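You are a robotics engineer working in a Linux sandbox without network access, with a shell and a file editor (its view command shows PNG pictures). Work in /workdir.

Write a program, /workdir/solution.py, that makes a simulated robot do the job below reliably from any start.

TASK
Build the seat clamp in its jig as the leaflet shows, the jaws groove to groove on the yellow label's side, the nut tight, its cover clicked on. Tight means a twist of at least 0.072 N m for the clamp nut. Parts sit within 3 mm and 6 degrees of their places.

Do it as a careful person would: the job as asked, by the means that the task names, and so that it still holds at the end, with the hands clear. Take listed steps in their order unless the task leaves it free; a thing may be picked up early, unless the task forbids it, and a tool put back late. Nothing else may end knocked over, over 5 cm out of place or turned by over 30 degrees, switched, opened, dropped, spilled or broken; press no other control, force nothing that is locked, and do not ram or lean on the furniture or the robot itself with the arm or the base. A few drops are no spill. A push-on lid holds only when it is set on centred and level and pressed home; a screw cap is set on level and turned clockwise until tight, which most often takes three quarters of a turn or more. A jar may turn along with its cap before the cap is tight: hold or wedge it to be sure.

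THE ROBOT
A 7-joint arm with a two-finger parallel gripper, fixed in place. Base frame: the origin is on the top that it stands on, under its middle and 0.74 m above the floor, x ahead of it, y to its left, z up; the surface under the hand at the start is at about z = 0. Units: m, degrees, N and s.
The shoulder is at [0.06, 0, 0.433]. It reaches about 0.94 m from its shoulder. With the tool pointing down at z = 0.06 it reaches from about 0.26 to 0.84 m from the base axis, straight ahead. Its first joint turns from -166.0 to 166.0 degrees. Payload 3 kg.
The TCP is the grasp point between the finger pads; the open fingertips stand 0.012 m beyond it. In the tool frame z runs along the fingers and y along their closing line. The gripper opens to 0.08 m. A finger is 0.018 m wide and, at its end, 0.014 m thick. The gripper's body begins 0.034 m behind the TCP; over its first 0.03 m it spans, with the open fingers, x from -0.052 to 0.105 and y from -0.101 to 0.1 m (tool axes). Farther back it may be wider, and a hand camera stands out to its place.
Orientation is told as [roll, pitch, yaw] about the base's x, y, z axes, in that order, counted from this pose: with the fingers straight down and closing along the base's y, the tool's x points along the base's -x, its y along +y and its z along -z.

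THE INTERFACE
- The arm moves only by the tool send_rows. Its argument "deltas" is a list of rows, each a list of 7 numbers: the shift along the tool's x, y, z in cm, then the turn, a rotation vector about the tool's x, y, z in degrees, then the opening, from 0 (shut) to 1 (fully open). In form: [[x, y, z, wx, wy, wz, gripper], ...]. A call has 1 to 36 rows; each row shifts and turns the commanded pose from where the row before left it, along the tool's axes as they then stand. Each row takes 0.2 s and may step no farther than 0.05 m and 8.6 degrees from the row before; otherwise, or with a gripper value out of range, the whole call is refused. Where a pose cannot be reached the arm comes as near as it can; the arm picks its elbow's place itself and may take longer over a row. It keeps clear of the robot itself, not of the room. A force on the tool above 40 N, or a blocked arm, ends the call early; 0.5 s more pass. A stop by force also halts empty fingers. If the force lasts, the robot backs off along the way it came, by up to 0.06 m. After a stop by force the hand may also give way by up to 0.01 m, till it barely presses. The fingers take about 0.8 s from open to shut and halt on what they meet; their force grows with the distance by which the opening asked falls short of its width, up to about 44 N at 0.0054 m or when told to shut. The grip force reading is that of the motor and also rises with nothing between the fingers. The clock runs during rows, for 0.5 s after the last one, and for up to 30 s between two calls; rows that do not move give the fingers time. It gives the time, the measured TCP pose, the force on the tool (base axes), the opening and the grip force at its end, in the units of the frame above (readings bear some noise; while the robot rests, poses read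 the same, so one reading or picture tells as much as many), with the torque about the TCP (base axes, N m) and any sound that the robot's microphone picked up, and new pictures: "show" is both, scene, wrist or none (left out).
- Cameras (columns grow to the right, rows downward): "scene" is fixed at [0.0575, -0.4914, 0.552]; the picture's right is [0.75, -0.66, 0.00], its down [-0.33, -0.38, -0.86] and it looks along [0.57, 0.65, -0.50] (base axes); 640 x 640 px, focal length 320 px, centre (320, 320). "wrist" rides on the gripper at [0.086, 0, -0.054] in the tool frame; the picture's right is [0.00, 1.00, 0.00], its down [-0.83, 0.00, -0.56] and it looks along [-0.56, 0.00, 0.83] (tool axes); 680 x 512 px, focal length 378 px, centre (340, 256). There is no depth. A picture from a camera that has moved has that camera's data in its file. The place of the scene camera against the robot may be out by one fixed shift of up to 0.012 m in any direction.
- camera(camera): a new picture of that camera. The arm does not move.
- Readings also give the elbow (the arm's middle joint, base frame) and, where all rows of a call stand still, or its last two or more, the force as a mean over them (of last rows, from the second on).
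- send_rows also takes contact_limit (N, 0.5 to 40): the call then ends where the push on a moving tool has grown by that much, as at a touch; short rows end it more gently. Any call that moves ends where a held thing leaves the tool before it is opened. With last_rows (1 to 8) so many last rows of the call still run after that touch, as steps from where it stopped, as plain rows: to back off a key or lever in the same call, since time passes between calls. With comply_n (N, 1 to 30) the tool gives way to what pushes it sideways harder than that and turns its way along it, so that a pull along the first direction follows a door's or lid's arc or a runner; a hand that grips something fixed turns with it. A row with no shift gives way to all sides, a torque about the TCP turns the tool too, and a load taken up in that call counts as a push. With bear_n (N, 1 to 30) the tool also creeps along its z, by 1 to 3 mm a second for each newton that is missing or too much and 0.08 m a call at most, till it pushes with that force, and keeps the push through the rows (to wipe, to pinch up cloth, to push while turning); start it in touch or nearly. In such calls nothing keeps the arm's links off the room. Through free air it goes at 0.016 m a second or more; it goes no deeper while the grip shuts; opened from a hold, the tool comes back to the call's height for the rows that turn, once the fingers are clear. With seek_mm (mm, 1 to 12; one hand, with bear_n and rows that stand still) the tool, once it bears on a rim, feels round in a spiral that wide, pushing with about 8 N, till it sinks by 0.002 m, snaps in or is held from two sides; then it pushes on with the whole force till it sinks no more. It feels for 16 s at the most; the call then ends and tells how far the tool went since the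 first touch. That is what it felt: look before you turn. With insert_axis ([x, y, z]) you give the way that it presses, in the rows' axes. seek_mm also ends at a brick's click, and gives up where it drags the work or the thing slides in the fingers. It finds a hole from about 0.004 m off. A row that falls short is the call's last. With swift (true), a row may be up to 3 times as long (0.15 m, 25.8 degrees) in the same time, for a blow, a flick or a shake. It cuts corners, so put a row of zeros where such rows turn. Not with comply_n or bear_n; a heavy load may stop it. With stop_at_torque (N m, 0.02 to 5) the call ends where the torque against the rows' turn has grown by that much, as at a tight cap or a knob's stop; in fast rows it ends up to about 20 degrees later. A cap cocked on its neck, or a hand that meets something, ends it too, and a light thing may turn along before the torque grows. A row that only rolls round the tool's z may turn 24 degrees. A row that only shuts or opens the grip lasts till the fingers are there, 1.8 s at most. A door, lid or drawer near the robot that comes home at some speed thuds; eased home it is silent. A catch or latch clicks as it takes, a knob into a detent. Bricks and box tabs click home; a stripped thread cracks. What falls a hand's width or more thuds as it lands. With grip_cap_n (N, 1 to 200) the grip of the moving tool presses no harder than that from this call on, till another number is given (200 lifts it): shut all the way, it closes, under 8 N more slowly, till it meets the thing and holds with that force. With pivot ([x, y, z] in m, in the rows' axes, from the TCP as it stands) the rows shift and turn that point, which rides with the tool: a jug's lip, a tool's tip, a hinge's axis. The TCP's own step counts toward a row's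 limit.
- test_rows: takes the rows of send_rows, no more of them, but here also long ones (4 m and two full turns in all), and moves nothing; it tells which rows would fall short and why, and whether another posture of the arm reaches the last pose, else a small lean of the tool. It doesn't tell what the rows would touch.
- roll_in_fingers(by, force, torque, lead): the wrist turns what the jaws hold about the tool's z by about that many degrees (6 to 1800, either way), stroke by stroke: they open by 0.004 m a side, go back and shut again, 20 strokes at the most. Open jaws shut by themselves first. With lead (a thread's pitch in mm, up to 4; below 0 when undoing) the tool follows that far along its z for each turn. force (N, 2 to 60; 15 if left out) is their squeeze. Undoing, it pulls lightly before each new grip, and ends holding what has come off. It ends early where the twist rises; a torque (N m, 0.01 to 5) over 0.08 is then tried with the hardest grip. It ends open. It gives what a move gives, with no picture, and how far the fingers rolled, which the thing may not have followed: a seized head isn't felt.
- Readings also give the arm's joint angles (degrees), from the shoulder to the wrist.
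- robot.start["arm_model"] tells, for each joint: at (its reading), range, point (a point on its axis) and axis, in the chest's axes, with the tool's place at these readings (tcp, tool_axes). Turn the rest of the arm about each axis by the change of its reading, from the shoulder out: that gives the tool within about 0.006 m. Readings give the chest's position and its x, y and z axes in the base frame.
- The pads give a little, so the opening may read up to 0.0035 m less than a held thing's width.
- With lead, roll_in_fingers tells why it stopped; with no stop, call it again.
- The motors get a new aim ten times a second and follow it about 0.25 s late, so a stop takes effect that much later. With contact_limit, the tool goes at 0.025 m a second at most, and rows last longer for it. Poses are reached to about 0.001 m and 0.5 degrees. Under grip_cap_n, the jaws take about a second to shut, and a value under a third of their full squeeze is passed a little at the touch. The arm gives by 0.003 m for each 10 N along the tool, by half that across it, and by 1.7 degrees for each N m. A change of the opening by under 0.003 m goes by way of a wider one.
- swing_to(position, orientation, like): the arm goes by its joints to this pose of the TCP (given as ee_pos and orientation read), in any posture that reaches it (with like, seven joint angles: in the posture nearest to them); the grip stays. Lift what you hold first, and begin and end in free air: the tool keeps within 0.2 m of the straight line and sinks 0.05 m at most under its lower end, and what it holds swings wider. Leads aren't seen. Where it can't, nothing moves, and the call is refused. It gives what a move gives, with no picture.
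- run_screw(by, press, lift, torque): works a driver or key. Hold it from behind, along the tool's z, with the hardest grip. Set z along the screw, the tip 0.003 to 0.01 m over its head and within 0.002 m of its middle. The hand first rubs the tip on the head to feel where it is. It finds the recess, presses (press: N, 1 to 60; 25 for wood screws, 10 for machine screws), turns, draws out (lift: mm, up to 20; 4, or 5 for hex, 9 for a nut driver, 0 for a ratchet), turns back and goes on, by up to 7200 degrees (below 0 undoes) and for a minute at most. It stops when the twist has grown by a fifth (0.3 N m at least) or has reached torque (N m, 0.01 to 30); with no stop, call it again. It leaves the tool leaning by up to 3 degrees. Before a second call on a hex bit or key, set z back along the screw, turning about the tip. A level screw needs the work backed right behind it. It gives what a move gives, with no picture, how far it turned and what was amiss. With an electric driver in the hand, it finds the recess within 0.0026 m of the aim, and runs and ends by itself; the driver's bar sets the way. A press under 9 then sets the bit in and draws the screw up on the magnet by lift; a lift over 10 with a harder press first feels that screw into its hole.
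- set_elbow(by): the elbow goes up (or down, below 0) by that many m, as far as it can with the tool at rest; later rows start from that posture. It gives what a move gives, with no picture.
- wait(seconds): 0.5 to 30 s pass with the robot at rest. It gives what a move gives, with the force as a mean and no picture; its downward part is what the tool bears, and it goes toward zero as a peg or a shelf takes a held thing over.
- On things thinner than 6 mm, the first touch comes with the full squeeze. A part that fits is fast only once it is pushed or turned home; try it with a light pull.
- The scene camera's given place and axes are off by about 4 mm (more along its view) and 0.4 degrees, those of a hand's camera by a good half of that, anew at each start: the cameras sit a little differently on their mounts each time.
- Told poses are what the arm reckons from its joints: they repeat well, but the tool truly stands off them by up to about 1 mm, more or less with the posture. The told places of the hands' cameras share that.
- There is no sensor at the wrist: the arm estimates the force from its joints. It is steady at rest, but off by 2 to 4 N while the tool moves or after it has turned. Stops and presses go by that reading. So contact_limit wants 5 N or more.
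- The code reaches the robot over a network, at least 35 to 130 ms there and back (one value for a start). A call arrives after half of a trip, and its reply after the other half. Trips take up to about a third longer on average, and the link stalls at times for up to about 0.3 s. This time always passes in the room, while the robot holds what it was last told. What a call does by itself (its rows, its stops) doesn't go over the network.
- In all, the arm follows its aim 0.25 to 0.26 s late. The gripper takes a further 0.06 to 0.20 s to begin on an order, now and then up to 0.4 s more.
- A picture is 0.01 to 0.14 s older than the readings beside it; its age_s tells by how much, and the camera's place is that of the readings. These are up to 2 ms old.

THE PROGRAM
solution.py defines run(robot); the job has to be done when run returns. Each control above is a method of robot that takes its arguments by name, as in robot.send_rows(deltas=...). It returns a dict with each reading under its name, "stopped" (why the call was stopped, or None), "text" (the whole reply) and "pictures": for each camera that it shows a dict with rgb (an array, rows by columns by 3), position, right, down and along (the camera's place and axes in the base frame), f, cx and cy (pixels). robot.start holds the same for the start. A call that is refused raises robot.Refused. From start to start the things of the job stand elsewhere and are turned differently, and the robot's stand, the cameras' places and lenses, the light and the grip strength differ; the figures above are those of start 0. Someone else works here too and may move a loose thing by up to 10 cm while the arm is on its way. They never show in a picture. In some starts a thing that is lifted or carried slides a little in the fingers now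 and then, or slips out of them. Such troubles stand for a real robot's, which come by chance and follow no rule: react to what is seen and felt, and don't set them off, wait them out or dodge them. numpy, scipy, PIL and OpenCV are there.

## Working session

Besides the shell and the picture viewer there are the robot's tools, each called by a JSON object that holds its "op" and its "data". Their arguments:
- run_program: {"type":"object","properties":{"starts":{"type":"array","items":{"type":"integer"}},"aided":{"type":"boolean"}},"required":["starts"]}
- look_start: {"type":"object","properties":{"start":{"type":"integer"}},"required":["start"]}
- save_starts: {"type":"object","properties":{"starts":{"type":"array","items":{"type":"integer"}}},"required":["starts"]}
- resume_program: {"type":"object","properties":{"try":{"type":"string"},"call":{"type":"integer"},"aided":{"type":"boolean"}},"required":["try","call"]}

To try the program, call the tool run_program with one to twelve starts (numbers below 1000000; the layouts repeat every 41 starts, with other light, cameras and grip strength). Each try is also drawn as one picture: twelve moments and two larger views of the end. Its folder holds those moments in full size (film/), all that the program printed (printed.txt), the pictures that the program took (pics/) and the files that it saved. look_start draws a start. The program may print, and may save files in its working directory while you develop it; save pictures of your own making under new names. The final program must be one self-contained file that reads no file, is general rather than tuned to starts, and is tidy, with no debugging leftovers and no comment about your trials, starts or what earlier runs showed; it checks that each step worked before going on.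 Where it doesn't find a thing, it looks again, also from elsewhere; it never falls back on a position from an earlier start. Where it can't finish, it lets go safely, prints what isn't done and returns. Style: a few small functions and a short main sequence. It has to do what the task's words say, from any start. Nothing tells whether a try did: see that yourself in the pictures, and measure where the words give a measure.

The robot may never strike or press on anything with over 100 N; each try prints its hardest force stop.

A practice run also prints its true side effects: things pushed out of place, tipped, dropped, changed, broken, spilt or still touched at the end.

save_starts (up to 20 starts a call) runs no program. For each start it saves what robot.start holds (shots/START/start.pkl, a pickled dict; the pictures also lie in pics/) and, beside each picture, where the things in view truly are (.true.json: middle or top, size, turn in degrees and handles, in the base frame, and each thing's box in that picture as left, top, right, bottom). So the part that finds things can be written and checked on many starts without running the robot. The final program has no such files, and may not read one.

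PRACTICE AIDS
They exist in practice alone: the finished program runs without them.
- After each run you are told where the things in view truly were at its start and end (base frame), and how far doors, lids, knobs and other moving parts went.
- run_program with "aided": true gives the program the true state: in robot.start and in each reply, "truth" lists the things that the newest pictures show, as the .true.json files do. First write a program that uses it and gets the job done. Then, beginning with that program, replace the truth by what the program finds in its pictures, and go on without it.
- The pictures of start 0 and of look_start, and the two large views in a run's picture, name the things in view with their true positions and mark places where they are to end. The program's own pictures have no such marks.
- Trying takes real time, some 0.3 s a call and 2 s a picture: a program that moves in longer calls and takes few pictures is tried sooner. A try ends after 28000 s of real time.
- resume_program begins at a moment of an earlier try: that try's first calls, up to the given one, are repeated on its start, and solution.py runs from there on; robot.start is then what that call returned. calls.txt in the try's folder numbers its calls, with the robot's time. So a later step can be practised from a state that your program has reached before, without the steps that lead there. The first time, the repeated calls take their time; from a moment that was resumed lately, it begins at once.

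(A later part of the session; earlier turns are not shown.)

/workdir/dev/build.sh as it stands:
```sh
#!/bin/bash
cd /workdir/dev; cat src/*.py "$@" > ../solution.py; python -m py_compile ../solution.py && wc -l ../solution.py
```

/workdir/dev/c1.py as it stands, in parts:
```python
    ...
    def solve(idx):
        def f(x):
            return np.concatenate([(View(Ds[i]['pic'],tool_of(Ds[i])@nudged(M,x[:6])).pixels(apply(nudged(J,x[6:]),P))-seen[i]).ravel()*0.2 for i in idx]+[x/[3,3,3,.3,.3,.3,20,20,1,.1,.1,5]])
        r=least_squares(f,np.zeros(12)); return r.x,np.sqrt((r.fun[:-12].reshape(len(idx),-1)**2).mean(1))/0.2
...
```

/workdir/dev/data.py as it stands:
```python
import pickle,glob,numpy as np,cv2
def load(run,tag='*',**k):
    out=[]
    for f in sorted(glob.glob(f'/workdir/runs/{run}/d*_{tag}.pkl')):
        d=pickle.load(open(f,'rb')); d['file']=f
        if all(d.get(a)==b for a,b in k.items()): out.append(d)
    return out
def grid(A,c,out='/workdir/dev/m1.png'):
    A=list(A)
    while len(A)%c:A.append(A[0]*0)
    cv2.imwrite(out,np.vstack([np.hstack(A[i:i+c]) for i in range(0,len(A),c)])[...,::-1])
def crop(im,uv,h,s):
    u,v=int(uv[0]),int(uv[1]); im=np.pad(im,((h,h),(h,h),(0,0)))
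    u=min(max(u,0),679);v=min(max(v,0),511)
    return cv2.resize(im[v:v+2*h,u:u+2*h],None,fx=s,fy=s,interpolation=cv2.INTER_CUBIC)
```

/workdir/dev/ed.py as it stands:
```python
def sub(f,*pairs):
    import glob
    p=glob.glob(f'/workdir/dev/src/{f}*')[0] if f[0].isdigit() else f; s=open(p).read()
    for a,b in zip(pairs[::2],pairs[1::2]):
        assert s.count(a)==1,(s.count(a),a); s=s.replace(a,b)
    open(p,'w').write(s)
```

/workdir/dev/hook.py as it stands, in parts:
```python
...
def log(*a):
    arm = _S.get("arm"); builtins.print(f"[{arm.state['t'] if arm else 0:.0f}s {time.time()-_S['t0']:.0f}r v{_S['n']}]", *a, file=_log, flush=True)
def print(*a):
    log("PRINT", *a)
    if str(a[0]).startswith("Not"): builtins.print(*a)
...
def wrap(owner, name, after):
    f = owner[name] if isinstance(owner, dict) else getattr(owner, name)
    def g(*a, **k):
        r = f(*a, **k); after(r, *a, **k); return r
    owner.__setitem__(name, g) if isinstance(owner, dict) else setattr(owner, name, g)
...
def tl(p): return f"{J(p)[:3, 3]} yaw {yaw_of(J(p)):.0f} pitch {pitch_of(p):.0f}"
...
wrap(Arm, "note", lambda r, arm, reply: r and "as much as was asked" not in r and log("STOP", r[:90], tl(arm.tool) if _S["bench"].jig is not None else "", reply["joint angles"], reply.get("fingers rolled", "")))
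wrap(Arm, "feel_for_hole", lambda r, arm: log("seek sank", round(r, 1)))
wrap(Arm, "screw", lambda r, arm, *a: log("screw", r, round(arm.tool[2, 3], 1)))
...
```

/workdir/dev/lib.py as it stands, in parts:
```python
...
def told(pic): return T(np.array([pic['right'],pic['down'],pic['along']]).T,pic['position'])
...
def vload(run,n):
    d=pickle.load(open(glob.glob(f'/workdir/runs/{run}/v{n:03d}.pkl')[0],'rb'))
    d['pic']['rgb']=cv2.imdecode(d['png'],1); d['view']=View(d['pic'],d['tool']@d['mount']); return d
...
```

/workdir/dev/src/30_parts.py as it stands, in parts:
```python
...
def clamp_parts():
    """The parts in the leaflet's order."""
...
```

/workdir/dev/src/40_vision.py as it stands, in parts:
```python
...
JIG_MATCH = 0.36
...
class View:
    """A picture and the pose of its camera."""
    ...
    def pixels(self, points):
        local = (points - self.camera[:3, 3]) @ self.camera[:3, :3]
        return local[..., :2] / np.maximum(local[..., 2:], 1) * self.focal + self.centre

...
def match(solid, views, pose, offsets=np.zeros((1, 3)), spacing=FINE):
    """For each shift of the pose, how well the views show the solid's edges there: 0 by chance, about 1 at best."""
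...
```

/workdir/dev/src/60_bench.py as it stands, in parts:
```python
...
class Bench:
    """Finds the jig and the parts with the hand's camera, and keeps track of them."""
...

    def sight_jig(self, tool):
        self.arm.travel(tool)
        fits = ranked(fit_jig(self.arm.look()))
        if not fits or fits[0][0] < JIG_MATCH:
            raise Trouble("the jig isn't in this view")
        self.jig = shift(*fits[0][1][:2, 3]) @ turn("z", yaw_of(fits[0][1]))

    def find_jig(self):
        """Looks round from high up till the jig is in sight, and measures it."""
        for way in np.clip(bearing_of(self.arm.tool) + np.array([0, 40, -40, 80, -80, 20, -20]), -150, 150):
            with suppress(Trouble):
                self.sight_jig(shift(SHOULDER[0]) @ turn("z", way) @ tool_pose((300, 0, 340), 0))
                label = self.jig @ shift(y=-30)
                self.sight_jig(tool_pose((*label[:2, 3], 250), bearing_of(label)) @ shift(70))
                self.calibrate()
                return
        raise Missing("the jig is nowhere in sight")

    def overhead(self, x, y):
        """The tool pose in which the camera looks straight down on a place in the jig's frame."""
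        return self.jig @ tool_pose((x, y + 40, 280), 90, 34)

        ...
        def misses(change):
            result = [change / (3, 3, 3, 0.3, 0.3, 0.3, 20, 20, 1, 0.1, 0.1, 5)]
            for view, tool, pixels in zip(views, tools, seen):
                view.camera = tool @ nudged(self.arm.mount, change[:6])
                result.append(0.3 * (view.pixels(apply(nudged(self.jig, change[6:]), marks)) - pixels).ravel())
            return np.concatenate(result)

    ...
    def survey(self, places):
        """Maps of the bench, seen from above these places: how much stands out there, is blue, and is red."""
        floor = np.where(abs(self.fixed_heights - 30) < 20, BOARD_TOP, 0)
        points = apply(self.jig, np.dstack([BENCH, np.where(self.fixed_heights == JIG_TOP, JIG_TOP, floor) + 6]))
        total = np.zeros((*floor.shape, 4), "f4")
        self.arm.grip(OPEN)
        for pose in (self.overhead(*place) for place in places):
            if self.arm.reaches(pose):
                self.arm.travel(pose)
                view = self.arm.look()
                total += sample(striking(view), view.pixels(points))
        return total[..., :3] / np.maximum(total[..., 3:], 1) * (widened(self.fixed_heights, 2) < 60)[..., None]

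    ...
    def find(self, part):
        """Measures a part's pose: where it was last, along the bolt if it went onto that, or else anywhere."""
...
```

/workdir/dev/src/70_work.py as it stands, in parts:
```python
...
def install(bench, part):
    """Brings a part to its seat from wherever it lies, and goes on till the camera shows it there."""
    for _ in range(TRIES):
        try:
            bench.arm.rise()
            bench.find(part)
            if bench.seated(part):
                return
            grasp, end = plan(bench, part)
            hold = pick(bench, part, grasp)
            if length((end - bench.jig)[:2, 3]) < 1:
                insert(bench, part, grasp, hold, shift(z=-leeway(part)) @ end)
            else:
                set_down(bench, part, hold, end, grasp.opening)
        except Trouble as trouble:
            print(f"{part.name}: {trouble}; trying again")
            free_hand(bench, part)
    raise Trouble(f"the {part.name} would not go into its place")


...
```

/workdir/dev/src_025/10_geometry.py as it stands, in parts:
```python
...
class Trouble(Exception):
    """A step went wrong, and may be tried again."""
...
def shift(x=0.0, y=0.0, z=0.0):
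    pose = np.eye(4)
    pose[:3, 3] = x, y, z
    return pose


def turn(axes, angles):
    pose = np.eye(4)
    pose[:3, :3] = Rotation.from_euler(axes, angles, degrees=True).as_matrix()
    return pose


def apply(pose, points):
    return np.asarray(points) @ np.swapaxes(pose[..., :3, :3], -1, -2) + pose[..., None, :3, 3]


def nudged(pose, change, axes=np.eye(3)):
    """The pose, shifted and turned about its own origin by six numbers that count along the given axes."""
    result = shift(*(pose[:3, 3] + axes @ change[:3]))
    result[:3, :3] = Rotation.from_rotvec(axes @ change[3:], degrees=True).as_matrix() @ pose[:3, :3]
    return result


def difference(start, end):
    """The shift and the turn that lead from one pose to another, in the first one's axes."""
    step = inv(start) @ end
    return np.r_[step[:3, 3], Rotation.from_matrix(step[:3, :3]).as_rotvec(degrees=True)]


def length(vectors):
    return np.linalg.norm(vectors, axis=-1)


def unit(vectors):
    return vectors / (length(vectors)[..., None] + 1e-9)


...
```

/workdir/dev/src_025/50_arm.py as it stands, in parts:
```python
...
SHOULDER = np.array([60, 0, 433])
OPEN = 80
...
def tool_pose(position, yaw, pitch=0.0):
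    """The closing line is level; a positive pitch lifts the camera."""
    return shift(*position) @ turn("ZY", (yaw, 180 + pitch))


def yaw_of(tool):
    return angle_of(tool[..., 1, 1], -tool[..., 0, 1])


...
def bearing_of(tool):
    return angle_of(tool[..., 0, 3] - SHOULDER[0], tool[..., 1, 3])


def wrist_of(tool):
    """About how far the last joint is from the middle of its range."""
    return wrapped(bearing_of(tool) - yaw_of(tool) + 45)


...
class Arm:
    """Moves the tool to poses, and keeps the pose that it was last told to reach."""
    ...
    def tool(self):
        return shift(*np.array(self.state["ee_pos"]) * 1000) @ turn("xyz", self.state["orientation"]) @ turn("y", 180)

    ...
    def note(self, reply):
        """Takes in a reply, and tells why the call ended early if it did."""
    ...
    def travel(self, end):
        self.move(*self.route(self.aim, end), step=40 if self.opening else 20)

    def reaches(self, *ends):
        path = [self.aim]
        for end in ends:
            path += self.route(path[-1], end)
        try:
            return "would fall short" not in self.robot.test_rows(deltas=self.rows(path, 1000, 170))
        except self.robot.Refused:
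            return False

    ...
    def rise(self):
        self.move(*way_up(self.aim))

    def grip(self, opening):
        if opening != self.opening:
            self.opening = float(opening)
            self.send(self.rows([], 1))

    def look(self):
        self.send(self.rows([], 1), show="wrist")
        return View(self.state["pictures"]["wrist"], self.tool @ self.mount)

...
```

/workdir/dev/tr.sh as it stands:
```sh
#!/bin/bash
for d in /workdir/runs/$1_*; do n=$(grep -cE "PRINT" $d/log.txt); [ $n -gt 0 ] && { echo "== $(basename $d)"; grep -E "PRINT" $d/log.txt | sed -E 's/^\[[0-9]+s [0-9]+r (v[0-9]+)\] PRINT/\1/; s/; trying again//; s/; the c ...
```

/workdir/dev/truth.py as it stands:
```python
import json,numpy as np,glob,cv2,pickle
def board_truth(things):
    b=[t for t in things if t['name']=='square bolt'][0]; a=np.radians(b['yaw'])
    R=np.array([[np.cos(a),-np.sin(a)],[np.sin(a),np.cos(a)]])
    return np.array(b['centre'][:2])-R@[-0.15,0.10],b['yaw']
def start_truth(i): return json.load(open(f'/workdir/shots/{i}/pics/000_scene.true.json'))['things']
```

```bash
cd /workdir/dev; python - <<'E'
from ed import sub
sub('60','''        self.jig = nudged(self.jig, change[6:])
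        if misses(change).std() > 0.4 or match(JigMarks, views, self.jig)[0] < 1.2 * JIG_MATCH:
            raise Trouble("the views of the jig disagree")
        self.arm.mount = nudged(self.arm.mount, change[:6])
''','''        jig = nudged(self.jig, change[6:])
        if misses(change).std() > 0.4 or match(JigMarks, views, jig)[0] < 1.2 * JIG_MATCH:
            raise Trouble("the views of the jig disagree")
        self.arm.mount, self.jig = nudged(self.arm.mount, change[:6]), jig
''')
E
L() { sed -E 's/^\[[0-9]+s [0-9]+r /[/' | cut -c1-190; }; cat ../runs/027_start29/calls.txt | tr '\n' ';' | cut -c1-700; echo; head -5 ../runs/027_start29/log.txt | L; ./tr.sh 027 | grep -A8 start23;  n=$(grep -n DROPPED ../runs/027_start23/log.txt | tail -1 | cut -d: -f1); tail -n +${n:-1} ../runs/027_start23/log.txt | L | head -12
cat > s1.py <<'E'
from lib import *
import json
from truth import board_truth
for s in range(40):
    st=pickle.load(open(f'/workdir/shots/{s}/start.pkl','rb')); tr=[]
    for f in glob.glob(f'/workdir/shots/{s}/pics/*.true.json'): tr+=json.load(open(f))['things']
    c,y=board_truth(tr); jig=shift(*c*1000)@turn('z',y)
    t=shift(*np.array(st['ee_pos'])*1000)@turn('xyz',st['orientation'])@turn('y',180); q=inv(jig)@t
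    lf=[x for x in tr if 'leaflet' in x['name']]
    print(s,q[:3,3].round().astype(int),round(yaw_of(q)),'r',round(length(t[:2,3]-(60,0))),'db',round(bearing_of(t)-bearing_of(jig)),'sh',apply(inv(jig),SHOULDER)[0,:2].round().astype(int),'lf',apply(inv(jig),np.array(lf[0]['centre'])*1000)[0,:2].round().astype(int) if lf else '')
print(lf or [x for x in json.load(open('/workdir/shots/19/pics/000_scene.true.json'))['things'] if 'leaflet' in x['name']])
E
python s1.py
```

```text
1 3.1 s send_rows;2 4.0 s send_rows;3 6.5 s send_rows;4 7.3 s send_rows;5 11.5 s send_rows;6 12.3 s send_rows;7 18.9 s send_rows;8 19.9 s send_rows;9 23.4 s send_rows;10 24.2 s send_rows;11 27.7 s send_rows;12 28.5 s send_rows;13 36.2 s send_rows;14 39.2 s send_rows;15 41.8 s send_rows;16 47.5 s send_rows;17 48.3 s send_rows;18 51.0 s send_rows;19 51.8 s send_rows;20 55.9 s send_rows;21 56.8 s send_rows;22 59.3 s send_rows;23 61.4 s send_rows;24 62.4 s send_rows;25 64.4 s send_rows;

[v6] STOP out of reach, approached as far as the arm can [ 433.7 -340.2  335.8] yaw -105 pitch 0 [-18.2, 41.9, 136.3, 163.3, -34.4, 55.1, 27.7] 
[v6] STOP stopped in row 7: the arm was blocked (upper arm on something outside); the commanded pose [ 350.8 -293.6  334.5] yaw -122 pitch -0 [-30.3, 49.5, 130.3, 164.7, -41.3, 59.9, 32.6] 
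[v6] STOP out of reach, approached as far as the arm can [ 484.9 -348.8  337.5] yaw -95 pitch -0 [12.4, 64.0, 117.2, 160.0, -56.3, 74.3, 43.7] 
[v9] STOP stopped in row 5: the arm was blocked (upper arm on something outside); the commanded pose [ -0.   38.4 278.6] yaw 90 pitch 16 [-45.1, 47.6, 81.0, 130.6, -41.4, 52.1, 108.1] 
[v9] STOP stopped in row 3: the arm was blocked (upper arm on something outside); the commanded pose [  0.5  40.5 278.1] yaw 89 pitch 15 [-45.2, 46.8, 80.8, 130.8, -41.2, 51.7, 108.5] 
== 027_start23
  1 v16 bolt: dropped
  1 v31 lower washer: dropped
  1 v46 lower black jaw: dropped
  1 v61 lower silver jaw: dropped
  1 v63 lower silver jaw: stopped in row 18: the arm was blocked (forearm on something outside)
  6 v63 lower silver jaw: stopped in row 1: the arm was blocked (forearm on something outside)
  1 v64 lower silver jaw: stopped in row 2: the arm was blocked (forearm on something outside)
  5 v64 lower silver jaw: stopped in row 1: the arm was blocked (forearm on something outside)
[v61] DROPPED [-94.5   3.2 139. ] yaw 91 pitch -1
[v61] PRINT lower silver jaw: dropped; trying again
[v63] reject lower silver jaw [0.06, 0.05]
[v63] reject lower silver jaw [0.08, 0.08, 0.06, 0.06]
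[v63] STOP stopped in row 18: the arm was blocked (forearm on something outside); the commanded pose  [ -0.   30.3 278.8] yaw 90 pitch 26 [-26.8, 19.9, 59.9, 131.0, 12.0, 45.5, 68.1] 
[v63] PRINT lower silver jaw: stopped in row 18: the arm was blocked (forearm on something outside); the commanded pose is now the measured one; trying again
[v63] STOP stopped in row 1: the arm was blocked (forearm on something outside); the commanded pose i [ -0.6  28.4 279.9] yaw 90 pitch 29 [-27.3, 20.9, 60.3, 130.5, 13.5, 46.5, 67.1] 
[v63] PRINT lower silver jaw: stopped in row 1: the arm was blocked (forearm on something outside); the commanded pose is now the measured one; trying again
[v63] STOP stopped in row 1: the arm was blocked (forearm on something outside); the commanded pose i [ -1.   28.1 280.8] yaw 90 pitch 29 [-27.7, 20.8, 60.5, 130.5, 14.1, 46.5, 65.8] 
[v63] PRINT lower silver jaw: stopped in row 1: the arm was blocked (forearm on something outside); the commanded pose is now the measured one; trying again
[v63] STOP stopped in row 1: the arm was blocked (forearm on something outside); the commanded pose i [ -0.3  28.6 279.9] yaw 91 pitch 29 [-27.7, 20.9, 60.5, 130.6, 13.9, 46.3, 65.6] 
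[v63] PRINT lower silver jaw: stopped in row 1: the arm was blocked (forearm on something outside); the commanded pose is now the measured one; trying again
0 [ 63  84 275] 135 r 490 db -11 sh [ 507 -123] lf [-39 316]
1 [  80 -124  362] -135 r 354 db 10 sh [ 408 -257] lf 
2 [ -21 -315  325] 135 r 451 db 41 sh [ 407 -173] lf 
3 [ 54  -9 322] 90 r 469 db -1 sh [ 500 -155] lf [  1 308]
4 [376 188 311] 135 r 431 db -49 sh [ 508 -222] lf [ 18 307]
5 [263 258 352] 90 r 434 db -45 sh [ 500 -105] lf [  4 311]
6 [ 99  62 351] 135 r 428 db -13 sh [ 457 -172] lf [ -6 319]
7 [  65 -130  269] 135 r 446 db 16 sh [508 -73] lf 
8 [127 191 288] 135 r 493 db -26 sh [ 507 -123] lf [-69 316]
9 [  33 -196  322] 180 r 428 db 26 sh [440 -65] lf 
10 [  60 -334  308] 135 r 429 db 43 sh [ 457 -172] lf 
11 [296 298 274] 135 r 427 db -52 sh [508 -73] lf [  0 315]
12 [180 242 277] 90 r 472 db -35 sh [ 500 -105] lf [-30 322]
13 [  11 -301  356] 135 r 404 db 40 sh [ 407 -222] lf 
14 [289 184 260] 135 r 394 db -44 sh [ 457 -172] lf [ -2 316]
15 [  41 -364  261] 135 r 458 db 45 sh [ 457 -172] lf 
16 [  70 -146  257] 135 r 438 db 15 sh [ 508 -173] lf 
17 [  85 -202  292] 135 r 423 db 23 sh [ 508 -173] lf 
18 [ -57 -150  335] 135 r 514 db 18 sh [ 457 -172] lf 
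19 [151  71 315] 135 r 425 db -18 sh [ 457 -223] lf [ 42 304]
20 [ 61 -86 257] 90 r 446 db 11 sh [500  -5] lf [  0 315]
21 [ -63 -147  349] 180 r 454 db 21 sh [ 390 -165] lf 
22 [  75 -210  340] 135 r 454 db 26 sh [508 -73] lf 
23 [ 65 -48 291] 135 r 443 db 6 sh [508 -23] lf [-14 319]
24 [246 102 345] 135 r 417 db -27 sh [ 508 -222] lf [ 33 310]
25 [244 283 272] 90 r 507 db -42 sh [ 500 -155] lf [-37 309]
26 [ -15 -168  296] -135 r 424 db 22 sh [ 408 -208] lf 
27 [ 55 -33 334] 135 r 490 db 1 sh [ 508 -222] lf [  0 315]
28 [ 34 -62 357] 135 r 477 db 6 sh [ 507 -123] lf 
29 [ 121 -337  362] 135 r 498 db 42 sh [508 -23] lf 
30 [ 161 -307  340] 135 r 418 db 42 sh [508 -73] lf 
31 [187 138 292] 135 r 446 db -25 sh [ 508 -173] lf [  2 316]
32 [ 108 -148  303] 135 r 419 db 20 sh [508 -23] lf 
33 [268 178 271] 135 r 426 db -37 sh [ 508 -173] lf [-58 309]
34 [ -29 -241  328] 180 r 426 db 33 sh [ 390 -165] lf 
35 [148 107 319] 135 r 426 db -19 sh [ 507 -123] lf [ 11 309]
36 [241 290 345] 135 r 450 db -46 sh [508 -73] lf [  8 310]
37 [184  53 350] 135 r 425 db -17 sh [ 508 -222] lf [ 11 323]
38 [ 48 -66 339] 135 r 486 db 5 sh [ 508 -222] lf 
39 [-34 -98 278] 135 r 507 db 12 sh [ 457 -223] lf [ 10 312]
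[{'name': 'clamp leaflet', 'centre': [0.755, -0.062, 0.133], 'size': [0.42, 0.193, 0.265], 'yaw': -134.0, 'tilt': 0, 'foot_top_z': [0.0, 0.265], 'box': [0, 230, 263, 512]}, {'name': 'clamp leaflet', 'centre': [0.755, -0.062, 0.133], 'size': [0.42, 0.193, 0.265], 'yaw': -134.0, 'tilt': 0, 'foot_top_z': [0.0, 0.265], 'box': [313, 320, 395, 482]}]
```

View /workdir/runs/027_start29/film.png

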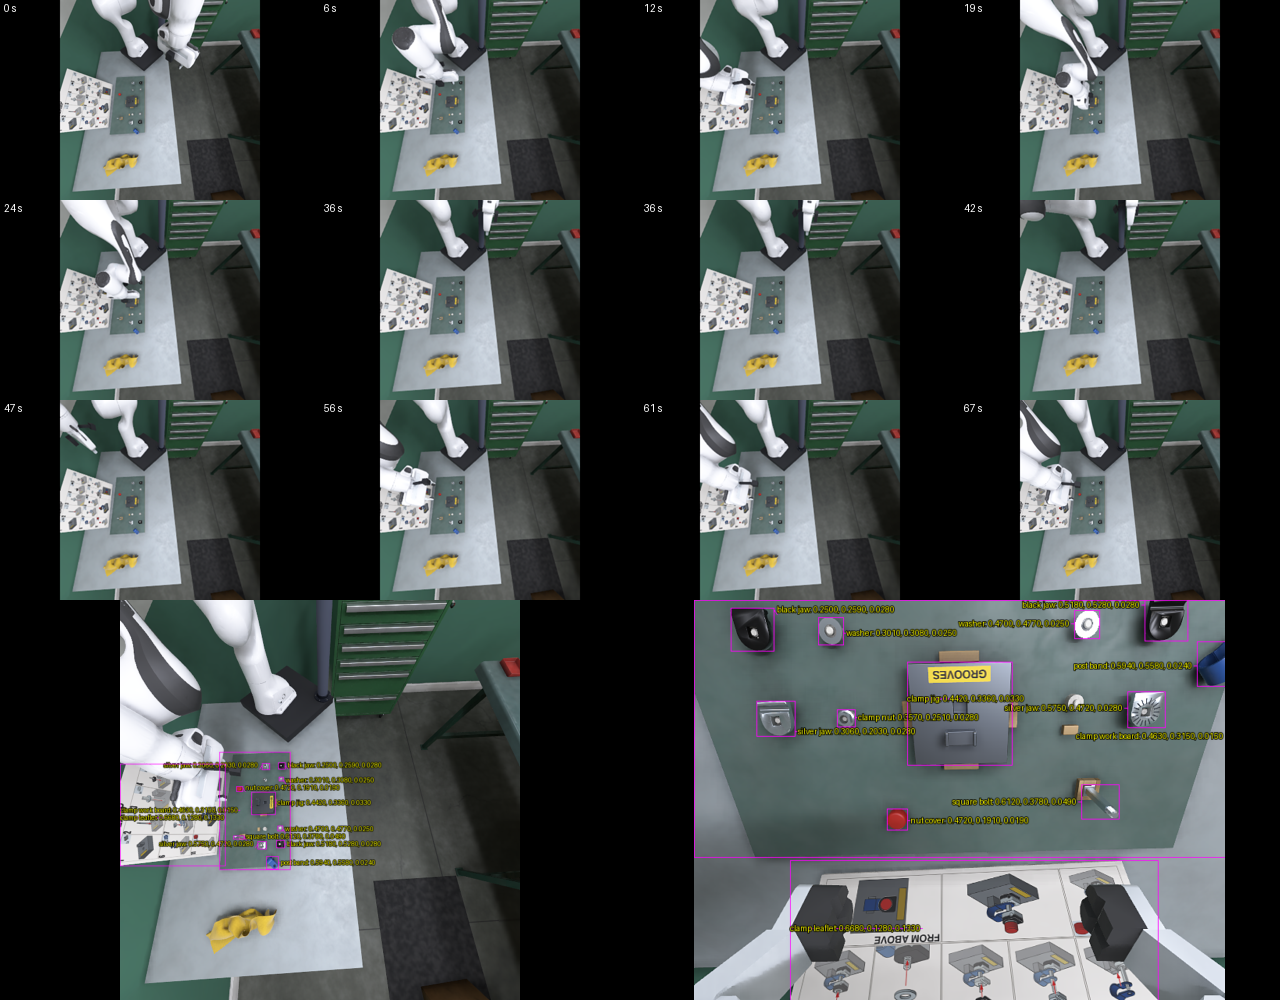

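```bash
cd /workdir/dev; cat > fk.py <<'E'
from lib import *
def fk(M,q):
    P=np.eye(4); pts=[]
    for a,p,ax,qi in zip(M['at'],M['point'],M['axis'],q):
        p=np.array(p)*1000+(0,0,433); pts.append(apply(P,p)[0]); R=np.eye(4); R[:3,:3]=Rotation.from_rotvec(np.array(ax)*(qi-a),degrees=True).as_matrix()
        P=P@shift(*p)@R@shift(*-p)
    return np.array(pts+[apply(P,np.array(M['tcp'])*1000+(0,0,433))[0]])
if __name__=='__main__':
    M=pickle.load(open('/workdir/shots/23/start.pkl','rb'))['arm_model']; jig=vload('027_start23',30)['jig']
    for q in ([-26.8, 19.9, 59.9, 131.0, 12.0, 45.5, 68.1],[-45.1, 47.6, 81.0, 130.6, -41.4, 52.1, 108.1],[-30.3, 49.5, 130.3, 164.7, -41.3, 59.9, 32.6]):
        print(apply(inv(jig),fk(M,q))[[0,3,4,6,7]].round().tolist())
E
python fk.py; ls ../runs/027_start23/film; grep -E "STOP" ../runs/027_start23/log.txt | tail -7 | sed 's/; the comm.*pose i//' | cut -c1-220
```

```text
[[508.0, -23.0, 433.0], [394.0, 94.0, 716.0], [81.0, 94.0, 479.0], [-0.0, 75.0, 369.0], [-0.0, 31.0, 279.0]]
[[508.0, -23.0, 433.0], [427.0, 219.0, 636.0], [86.0, 118.0, 470.0], [2.0, 63.0, 375.0], [2.0, 36.0, 278.0]]
[[508.0, -23.0, 433.0], [395.0, 160.0, 679.0], [348.0, -205.0, 541.0], [350.0, -293.0, 435.0], [351.0, -294.0, 335.0]]
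00_0s.png
01_22s.png
02_52s.png
03_77s.png
04_102s.png
05_147s.png
06_183s.png
07_227s.png
08_280s.png
09_352s.png
10_436s.png
11_524s.png
[513s 478r v64] STOP stopped in row 1: the arm was blocked (forearm on something outside) [ -1.3  19.4 283.2] yaw 91 pitch 33 [-27.5, 22.4, 60.3, 129.4, 17.1, 48.8, 63.0] 
[515s 479r v64] STOP stopped in row 1: the arm was blocked (forearm on something outside) [ -1.3  19.4 283.2] yaw 91 pitch 33 [-27.5, 22.4, 60.3, 129.4, 17.1, 48.8, 63.0] 
[516s 480r v64] STOP stopped in row 1: the arm was blocked (forearm on something outside) [ -1.2  19.4 283.4] yaw 91 pitch 33 [-27.5, 22.4, 60.3, 129.4, 17.1, 48.8, 63.0] 
[518s 481r v64] STOP stopped in row 1: the arm was blocked (forearm on something outside) [ -1.2  19.4 283.4] yaw 91 pitch 33 [-27.5, 22.4, 60.3, 129.4, 17.1, 48.8, 63.0] 
[520s 482r v64] STOP stopped in row 1: the arm was blocked (forearm on something outside) [ -1.2  19.4 283.4] yaw 91 pitch 33 [-27.5, 22.4, 60.3, 129.4, 17.1, 48.8, 63.0] 
[522s 483r v64] STOP stopped in row 1: the arm was blocked (forearm on something outside) [ -1.2  19.4 283.4] yaw 91 pitch 33 [-27.5, 22.4, 60.3, 129.4, 17.1, 48.8, 63.0] 
[523s 484r v64] STOP stopped in row 1: the arm was blocked (forearm on something outside) [ -1.2  19.4 283.4] yaw 91 pitch 33 [-27.5, 22.4, 60.3, 129.4, 17.1, 48.8, 63.0] 
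```

View /workdir/runs/027_start23/film.png

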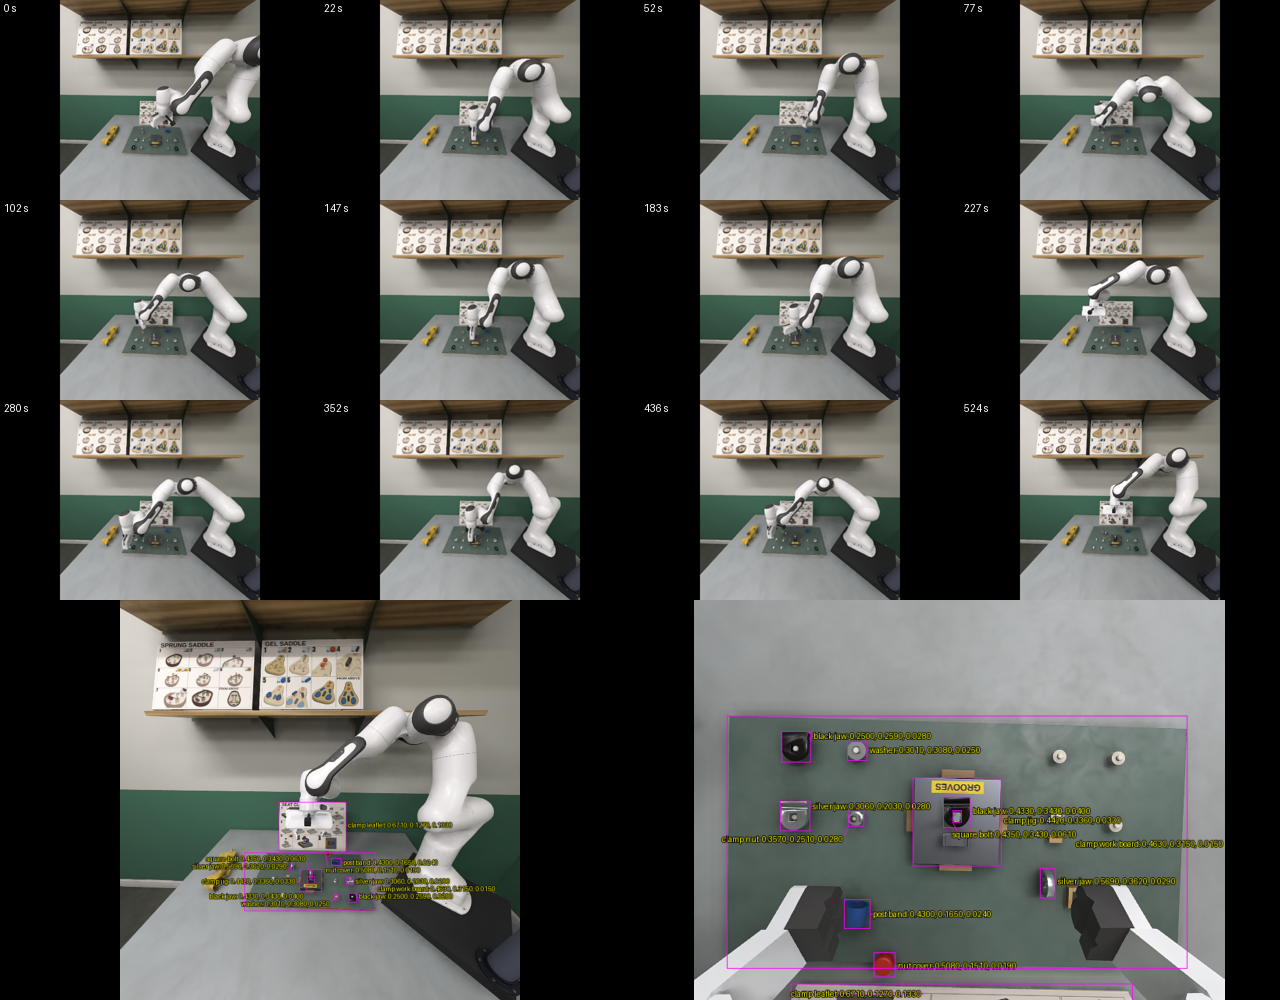

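```bash
cd /workdir/dev; cat > x1.py <<'E'

def run(robot):
    b = Bench(Arm(robot), clamp_parts()); arm = b.arm
    def show(tag):
        e = np.array(arm.state["elbow"]) * 1000; f = arm.tool[:3, 3] - 207 * arm.tool[:3, 2] - SHOULDER
        log("E", tag, apply(inv(b.jig), e)[0].round(), "off", round(np.cross(unit(f * (1, 1, 0)), e - SHOULDER)[2]), np.round(arm.state["joint angles"]).astype(int), tl(arm.tool))
    b.find_jig(); show("cal")
    for yaw in (270, 90, 270, 180):
        arm.travel(b.jig @ tool_pose((0, 0, 140), yaw)); show(yaw)
        t = arm.state["t"]; r = robot.set_elbow(by=0.1); arm.state = r; show(f"   up {r['t']-t:.1f}s {r['stopped']} {[(k, r[k]) for k in r if k not in robot.start]}")
    for yaw in (90, 270):
        arm.travel(b.jig @ tool_pose((0, 0, 280), yaw, 34)); show(f"over {yaw}")
        arm.state = robot.set_elbow(by=0.1); show("   up")
    for p in ((0, -100, 300), (150, -100, 300), (150, -100, 420), (150, 0, 300)):
        arm.travel(b.jig @ tool_pose(p, 90, -85)); arm.look(); show("look")
E
./build.sh hook.py x1.py
```

```text
1274 ../solution.py
```

{"op": "run_program", "data": {"starts": [23], "aided": true}}

```text
start 23: the program crashed; ended at 79 s after 28 calls; force stops 0; side effects: none; picture: runs/028_start23/film.png
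truly, at the start (base frame, m): square bolt middle [0.612, 0.378, 0.049], turned -135.0 degrees; washer middle [0.47, 0.477, 0.025], turned -135.0 degrees; black jaw middle [0.518, 0.528, 0.028], turned -135.0 degrees; silver jaw middle [0.575, 0.472, 0.028], turned 45.0 degrees; post band middle [0.43, 0.165, 0.024], turned -50.0 degrees; silver jaw middle [0.306, 0.203, 0.028], turned -135.0 degrees; black jaw middle [0.25, 0.259, 0.028], turned 45.0 degrees; washer middle [0.301, 0.308, 0.025], turned -135.0 degrees; clamp nut middle [0.357, 0.251, 0.028], turned -135.0 degrees; nut cover middle [0.508, 0.151, 0.019], turned -4.0 degrees; clamp jig middle [0.442, 0.336, 0.033], turned -135.0 degrees; clamp work board middle [0.463, 0.315, 0.015], turned -135.0 degrees; clamp leaflet middle [0.671, 0.127, 0.133], turned -135.0 degrees
truly, at the end (base frame, m): washer middle [0.47, 0.477, 0.025], turned -135.0 degrees; black jaw middle [0.518, 0.528, 0.028], turned -135.0 degrees; silver jaw middle [0.575, 0.472, 0.028], turned 45.0 degrees; silver jaw middle [0.306, 0.203, 0.028], turned -135.0 degrees; clamp work board middle [0.463, 0.315, 0.015], turned -135.0 degrees
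Traceback (most recent call last):
  File "solution.py", line 1274, in run
    arm.travel(b.jig @ tool_pose(p, 90, -85)); arm.look(); show("look")
    ~~~~~~~~~~^^^^^^^^^^^^^^^^^^^^^^^^^^^^^^^
  File "solution.py", line 660, in travel
    self.move(*self.route(self.aim, end), step=40 if self.opening else 20)
    ~~~~~~~~~^^^^^^^^^^^^^^^^^^^^^^^^^^^^^^^^^^^^^^^^^^^^^^^^^^^^^^^^^^^^^
  File "solution.py", line 645, in move
    self.send(rows)
    ~~~~~~~~~^^^^^^
  File "solution.py", line 641, in send
    raise Trouble(reason)
<run_path>.Trouble: out of reach, approached as far as the arm can
```

```bash
cd /workdir/dev; sed -E 's/^\[[0-9]+s [0-9]+r /[/' ../runs/028_start23/log.txt | cut -c1-230; python - <<'E'
from lib import *
n=len(glob.glob('/workdir/runs/028_start23/v*.pkl'))
D=[vload('028_start23',i) for i in range(n-3,n+1)]
grid([d['view'].rgb for d in D],2)
print([(t['name'],apply(inv(D[0]['jig']),np.array(t['centre'])*1000).round(),t.get('size')) for t in D[2]['truth']])
E
```

```text
[v6] cal [ 85.7   0.4 -54.4] [434.9 343.1  -0. ] -134.78
[v6] E cal [284. -73. 666.] off 60 [ 64  30 -18 132  26  21  68] [ -0.2   0.6 125.9] yaw 90 pitch 0
[v6] E 270 [298.  25. 679.] off -39 [ 27  27  13 134 -17  21 -80] [ -0.2   0.2 140.9] yaw -90 pitch 0
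[v6] E    up 0.9s None [('out of reach, approached as far as the arm can', 'row 1')] [298.  25. 679.] off -39 [ 27  27  13 134 -17  21 -80] [ -0.2   0.2 140.9] yaw -90 pitch 0
[v6] E 90 [294. -75. 675.] off 61 [ 66  28 -20 133  25  23  69] [ -0.9   1.  141.1] yaw 90 pitch 0
[v6] E    up 1.2s None [('out of reach, approached as far as the arm can', 'row 1')] [294. -41. 680.] off 26 [ 53  26  -9 134  12  21  79] [ -0.8   0.4 141. ] yaw 90 pitch -0
[v6] E 270 [302.  62. 672.] off -76 [ 14  29  25 132 -31  24 -71] [ -0.9   0.3 140.9] yaw -90 pitch -0
[v6] E    up 1.1s None [('out of reach, approached as far as the arm can', 'row 1')] [299.  34. 677.] off -49 [ 23  27  16 133 -20  22 -78] [ -1.    0.1 141. ] yaw -90 pitch -0
[v6] E 180 [296. -18. 681.] off 4 [ 44  26  -2 134   1  20  -4] [ -0.8   0.8 141. ] yaw -180 pitch -0
[v6] E    up 1.0s None [('out of reach, approached as far as the arm can', 'row 1')] [296. -18. 681.] off 4 [ 44  26  -2 134   1  20  -4] [ -0.8   0.8 141. ] yaw -180 pitch -0
[v6] E over 90 [365.  -9. 727.] off 23 [ 47  11 -14 129  44  57  48] [ -1.1   0.  282.1] yaw 90 pitch 34
[v6] E    up [365.  -9. 727.] off 23 [ 47  12 -14 129  44  57  48] [ -0.9   0.4 281.9] yaw 90 pitch 34
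[v6] E over 270 [374. -46. 730.] off -2 [ 60  10  -9 131 -43  52 -53] [ -0.5   0.7 281.5] yaw -90 pitch 34
[v6] E    up [374. -46. 730.] off -2 [ 60  10  -9 131 -43  52 -53] [ -0.6   0.7 281.6] yaw -90 pitch 34
[v7] E look [ 429. -327.  529.] off 227 [135  67 -68 115 -18  73 118] [ -0.9 -99.2 300.4] yaw 90 pitch -85
[v7] STOP out of reach, approached as far as the arm can [ 36.8 -99.1 300.9] yaw 90 pitch -85 [141.8, 66.7, -69.6, 121.9, -15.3, 71.7, 118.4] 
[('square bolt', array([[-149.,  101.,   49.]]), [0.013, 0.013, 0.074]), ('washer', array([[-119.,  -70.,   25.]]), [0.022, 0.021, 0.002]), ('black jaw', array([[-189.,  -72.,   28.]]), [0.03, 0.033, 0.007]), ('silver jaw', array([[-190.,    8.,   28.]]), [0.03, 0.033, 0.008]), ('post band', array([[130., 122.,  24.]]), [0.022, 0.053, 0.027]), ('silver jaw', array([[191.,   7.,  28.]]), [0.03, 0.033, 0.008]), ('black jaw', array([[191., -72.,  28.]]), [0.03, 0.033, 0.007]), ('washer', array([[120., -70.,  25.]]), [0.022, 0.021, 0.002]), ('clamp nut', array([[121.,   9.,  28.]]), [0.017, 0.017, 0.008]), ('nut cover', array([[ 85., 187.,  19.]]), [0.024, 0.024, 0.013]), ('clamp jig', array([[ 1., 10., 33.]]), [0.1, 0.1, 0.042]), ('clamp work board', array([[ 1., 39., 15.]]), [0.56, 0.3, 0.029]), ('clamp leaflet', array([[-13., 319., 133.]]), [0.42, 0.193, 0.265])]
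```

```bash
cd /workdir/dev; python - <<'E'
from lib import *
import json
from truth import board_truth
d=vload('028_start23',7); ims=[d['view'].rgb[::-1,::-1]]
best=[]
for s in range(40):
    st=pickle.load(open(f'/workdir/shots/{s}/start.pkl','rb')); tr=[]
    for f in glob.glob(f'/workdir/shots/{s}/pics/*.true.json'): tr+=json.load(open(f))['things']
    c,y=board_truth(tr); jig=shift(*c*1000)@turn('z',y); pic=st['pictures']['scene']; v=View(pic,told(pic))
    px=v.pixels(apply(jig,[(x,190,750) for x in range(-500,501,50)])); n=((px>0)&(px<640)).all(1).sum(); best.append((n,s,apply(inv(jig),v.camera[:3,3])[0].round().tolist()))
print(sorted(best)[::-1][:8])
s=sorted(best)[-1][1]; ims.append(np.pad(pickle.load(open(f'/workdir/shots/{s}/start.pkl','rb'))['pictures']['scene']['rgb'][:512],((0,0),(0,40),(0,0))))
grid(ims,2)
E
```

```text
[(np.int64(21), 38, [56.0, -677.0, 554.0]), (np.int64(21), 34, [49.0, -805.0, 710.0]), (np.int64(21), 23, [55.0, -478.0, 713.0]), (np.int64(21), 21, [397.0, -654.0, 552.0]), (np.int64(21), 17, [856.0, 169.0, 556.0]), (np.int64(21), 15, [911.0, 279.0, 716.0]), (np.int64(21), 13, [757.0, 122.0, 712.0]), (np.int64(21), 3, [989.0, 182.0, 712.0])]
```

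View /workdir/dev/m1.png

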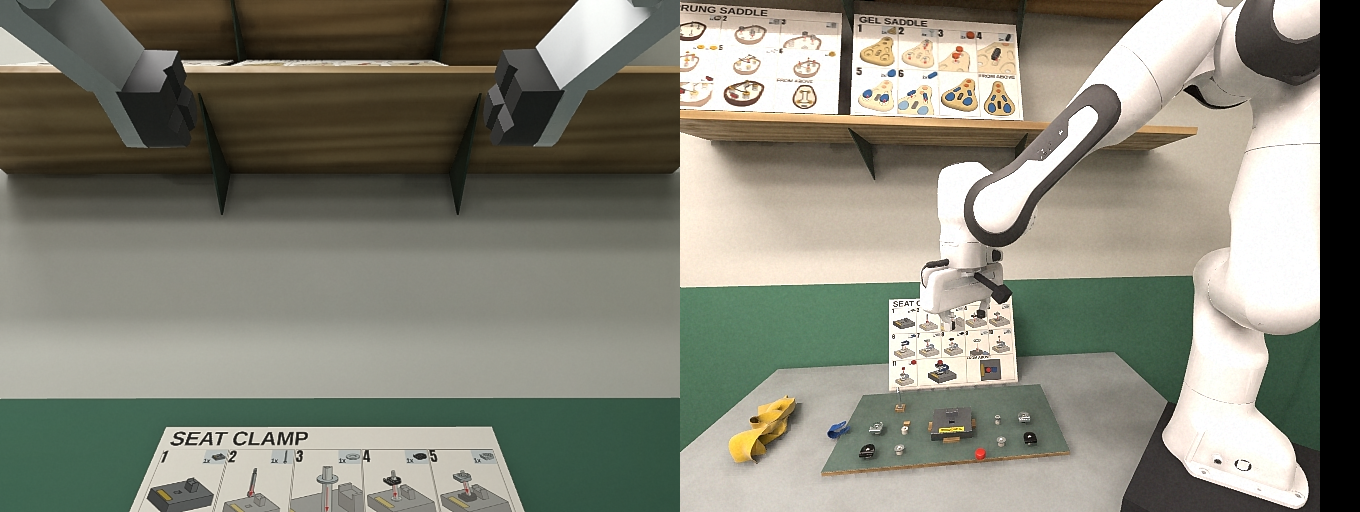

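```bash
cd /workdir/dev; python - <<'E'
from lib import *
d=vload('028_start23',7); a=d['view']; a.camera=inv(d['jig'])@a.camera
pic=pickle.load(open(f'/workdir/shots/38/start.pkl','rb'))['pictures']['scene']; b=View(pic,inv(vload('025_start38',20)['jig'])@told(pic))
def ray(v,p): return v.camera[:3,3],v.camera[:3,:3]@np.r_[(np.array(p)-v.centre)/v.focal,1]
for n,p,q in (('front low',(340,72),(230,121)),('front top',(340,66),(230,115)),('wall',(340,173),(230,146)),('bracket',(222,214),(194,180)),('bracket2',(457,214),(194,180))):
    (o,u),(o2,u2)=ray(a,(679-p[0],511-p[1])),ray(b,q)
    t=np.linalg.solve(np.c_[u[1:],-u2[1:]],(o2-o)[1:]); print(n,(o+t[0]*u).round())
E
```

```text
front low [  0. 213. 756.]
front top [  0. 211. 768.]
wall [  2. 422. 736.]
bracket [-222.  430.  639.]
bracket2 [224. 425. 639.]
```

```bash
cd /workdir/dev; python - <<'E'
from ed import sub
sub('50','''    def reaches(self, *ends):''','''    def swing(self, position, lean=0.0):
        """Goes by the joints to an upright pose, in a posture whose elbow leans by this angle to the left."""
        self.aim, joints = upright_at(position), list(self.state["joint angles"])
        bearing = float(bearing_of(self.aim))
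        joints[::2] = bearing + lean, -lean, lean, -lean
        try:
            self.note(self.robot.swing_to(position=(position / 1000).tolist(), orientation=[0, 0, bearing], like=joints))
        except self.robot.Refused:
            self.aim = self.tool
            self.travel(upright_at(position))

    def reaches(self, *ends):''','''def wrist_of(tool):''','''def upright_at(position):
    """The tool pose with the fingers straight down and the camera towards the robot."""
    return tool_pose(position, bearing_of(shift(*position)))


def wrist_of(tool):''')
sub('60','''    def sight_jig(self, tool):
        self.arm.travel(tool)
''','''    def sight_jig(self, position):
        self.arm.swing(position)
''','[0, 40, -40, 80, -80, 20, -20]','[0, 40, -40, 20, -20, 75, -75]',
'''                self.sight_jig(shift(SHOULDER[0]) @ turn("z", way) @ tool_pose((300, 0, 340), 0))
                label = self.jig @ shift(y=-30)
                self.sight_jig(tool_pose((*label[:2, 3], 250), bearing_of(label)) @ shift(70))
''','''                self.sight_jig(apply(shift(SHOULDER[0]) @ turn("z", way), (300, 0, 340))[0])
                over_label = upright_at(apply(self.jig, (0, -30, 250))[0])
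                self.sight_jig(apply(over_label, (70, 0, 0))[0])
''','''    def overhead(self, x, y):''','''    def go_home(self):
        """Brings the hand over the jig, and the elbow, which wanders with use, clear of the shelf above the leaflet."""
        home, (x, y, _) = apply(self.jig, (0, 0, 170))[0], apply(inv(self.jig), SHOULDER)[0]
        lean = float(np.sign(x) * np.clip((y + 130) / 4.5, 0, 28))
        self.arm.travel(upright_at(home))
        if abs(self.arm.state["joint angles"][2] + lean) > 10:
            self.arm.swing(home, lean)

    def overhead(self, x, y):''','''        self.arm.grip(OPEN)
        for pose in (self.overhead''','''        self.go_home()
        self.arm.grip(OPEN)
        for pose in (self.overhead''')
sub('70','''            bench.arm.rise()
            bench.find(part)''','''            bench.go_home()
            bench.find(part)''')
sub('hook.py','''wrap(Arm, "feel_for_hole"''','''wrap(Arm, "swing", lambda r, arm, *a: log("swing", a[1:], np.round(arm.state["joint angles"]), round(length(difference(arm.aim, arm.tool)), 1)))
def _elbow(r, arm, reply):
    if _S["bench"].jig is not None and "elbow" in reply:
        e = apply(inv(_S["bench"].jig), np.array(reply["elbow"]) * 1000)[0]
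        if e[2] > 650 and e[1] > _S.get("ey", -999) + 8: _S["ey"] = e[1]; log("elbow", e.round(), tl(arm.tool))
wrap(Arm, "note", _elbow)
wrap(Arm, "feel_for_hole"''')
E
./build.sh hook.py drop.py
```

```text
1319 ../solution.py
```

{"op": "run_program", "data": {"starts": [15,29,23], "aided": true}}

```text
start 15: the program ran to its end; ended at 1567 s after 883 calls; force stops 0; side effects: none; picture: runs/029_start15/film.png
truly, at the start (base frame, m): square bolt middle [0.682, 0.237, 0.049], turned -135.0 degrees; washer middle [0.541, 0.336, 0.025], turned -135.0 degrees; black jaw middle [0.589, 0.387, 0.028], turned -135.0 degrees; silver jaw middle [0.646, 0.33, 0.028], turned 45.0 degrees; post band middle [0.549, 0.459, 0.012], turned -9.0 degrees; silver jaw middle [0.377, 0.062, 0.028], turned -135.0 degrees; black jaw middle [0.32, 0.118, 0.028], turned 45.0 degrees; washer middle [0.371, 0.166, 0.025], turned -135.0 degrees; clamp nut middle [0.428, 0.11, 0.028], turned -135.0 degrees; nut cover middle [0.336, 0.318, 0.007], turned 2.0 degrees; clamp jig middle [0.513, 0.194, 0.033], turned -135.0 degrees
truly, at the end (base frame, m): square bolt middle [0.506, 0.202, 0.061], turned -135.0 degrees; black jaw middle [0.505, 0.203, 0.04], turned -135.0 degrees; silver jaw middle [0.504, 0.203, 0.047], turned 45.0 degrees; post band middle [0.517, 0.191, 0.061], turned -135.0 degrees; silver jaw middle [0.505, 0.204, 0.075], turned -135.0 degrees; black jaw middle [0.504, 0.203, 0.083], turned 46.0 degrees; washer middle [0.505, 0.202, 0.087], turned 94.0 degrees; nut cover middle [0.506, 0.203, 0.103], turned -20.0 degrees; clamp jig middle [0.513, 0.194, 0.033], turned -135.0 degrees; clamp work board middle [0.534, 0.173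, 0.015], turned -135.0 degrees; clamp leaflet middle [0.756, 0.009, 0.133], turned -133.0 degrees
Not done: cover (the cover did not click)

start 29: the program ran to its end; ended at 1339 s after 778 calls; force stops 0; side effects: none; picture: runs/029_start29/film.png
truly, at the start (base frame, m): square bolt middle [0.612, 0.378, 0.049], turned -135.0 degrees; washer middle [0.47, 0.477, 0.025], turned -135.0 degrees; black jaw middle [0.518, 0.528, 0.028], turned -135.0 degrees; silver jaw middle [0.575, 0.472, 0.028], turned 45.0 degrees; post band middle [0.594, 0.558, 0.024], turned 179.0 degrees; silver jaw middle [0.306, 0.203, 0.028], turned -135.0 degrees; black jaw middle [0.25, 0.259, 0.028], turned 45.0 degrees; washer middle [0.301, 0.308, 0.025], turned -135.0 degrees; clamp nut middle [0.357, 0.251, 0.028], turned -135.0 degrees; nut cover middle [0.472, 0.191, 0.019], turned -172.0 degrees
truly, at the end (base frame, m): black jaw middle [0.433, 0.345, 0.04], turned -136.0 degrees; silver jaw middle [0.433, 0.345, 0.047], turned 48.0 degrees; post band middle [0.446, 0.333, 0.061], turned -135.0 degrees; silver jaw middle [0.434, 0.344, 0.075], turned -136.0 degrees; black jaw middle [0.434, 0.345, 0.083], turned 45.0 degrees; washer middle [0.433, 0.344, 0.087], turned 22.0 degrees; nut cover middle [0.435, 0.343, 0.103], turned 118.0 degrees; clamp jig middle [0.442, 0.336, 0.033], turned -135.0 degrees; clamp work board middle [0.463, 0.315, 0.015], turned -135.0 degrees; clamp leaflet middle [0.668, 0.128, 0.133], turned -133.0 degrees
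Not done: cover (the cover did not click)

start 23: the program ran to its end; ended at 1199 s after 743 calls; force stops 0; side effects: none; picture: runs/029_start23/film.png
truly, at the start (base frame, m): square bolt middle [0.612, 0.378, 0.049], turned -135.0 degrees; washer middle [0.47, 0.477, 0.025], turned -135.0 degrees; black jaw middle [0.518, 0.528, 0.028], turned -135.0 degrees; silver jaw middle [0.575, 0.472, 0.028], turned 45.0 degrees; post band middle [0.43, 0.165, 0.024], turned -50.0 degrees; silver jaw middle [0.306, 0.203, 0.028], turned -135.0 degrees; black jaw middle [0.25, 0.259, 0.028], turned 45.0 degrees; washer middle [0.301, 0.308, 0.025], turned -135.0 degrees; clamp nut middle [0.357, 0.251, 0.028], turned -135.0 degrees; nut cover middle [0.508, 0.151, 0.019], turned -4.0 degrees; clamp jig middle [0.442, 0.336, 0.033], turned -135.0 degrees; clamp work board middle [0.463, 0.315, 0.015], turned -135.0 degrees; clamp leaflet middle [0.671, 0.127, 0.133], turned -135.0 degrees
truly, at the end (base frame, m): black jaw middle [0.434, 0.345, 0.04], turned -132.0 degrees; silver jaw middle [0.434, 0.345, 0.047], turned 46.0 degrees; post band middle [0.446, 0.332, 0.061], turned -136.0 degrees; silver jaw middle [0.433, 0.344, 0.075], turned -136.0 degrees; black jaw middle [0.433, 0.345, 0.083], turned 45.0 degrees; washer middle [0.435, 0.343, 0.087], turned 128.0 degrees; nut cover middle [0.434, 0.343, 0.103], turned 10.0 degrees; clamp jig middle [0.442, 0.336, 0.033], turned -135.0 degrees; clamp work board middle [0.463, 0.315, 0.015], turned -135.0 degrees; clamp leaflet middle [0.671, 0.127, 0.133], turned -135.0 degrees
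Not done: cover (the cover did not click)
```

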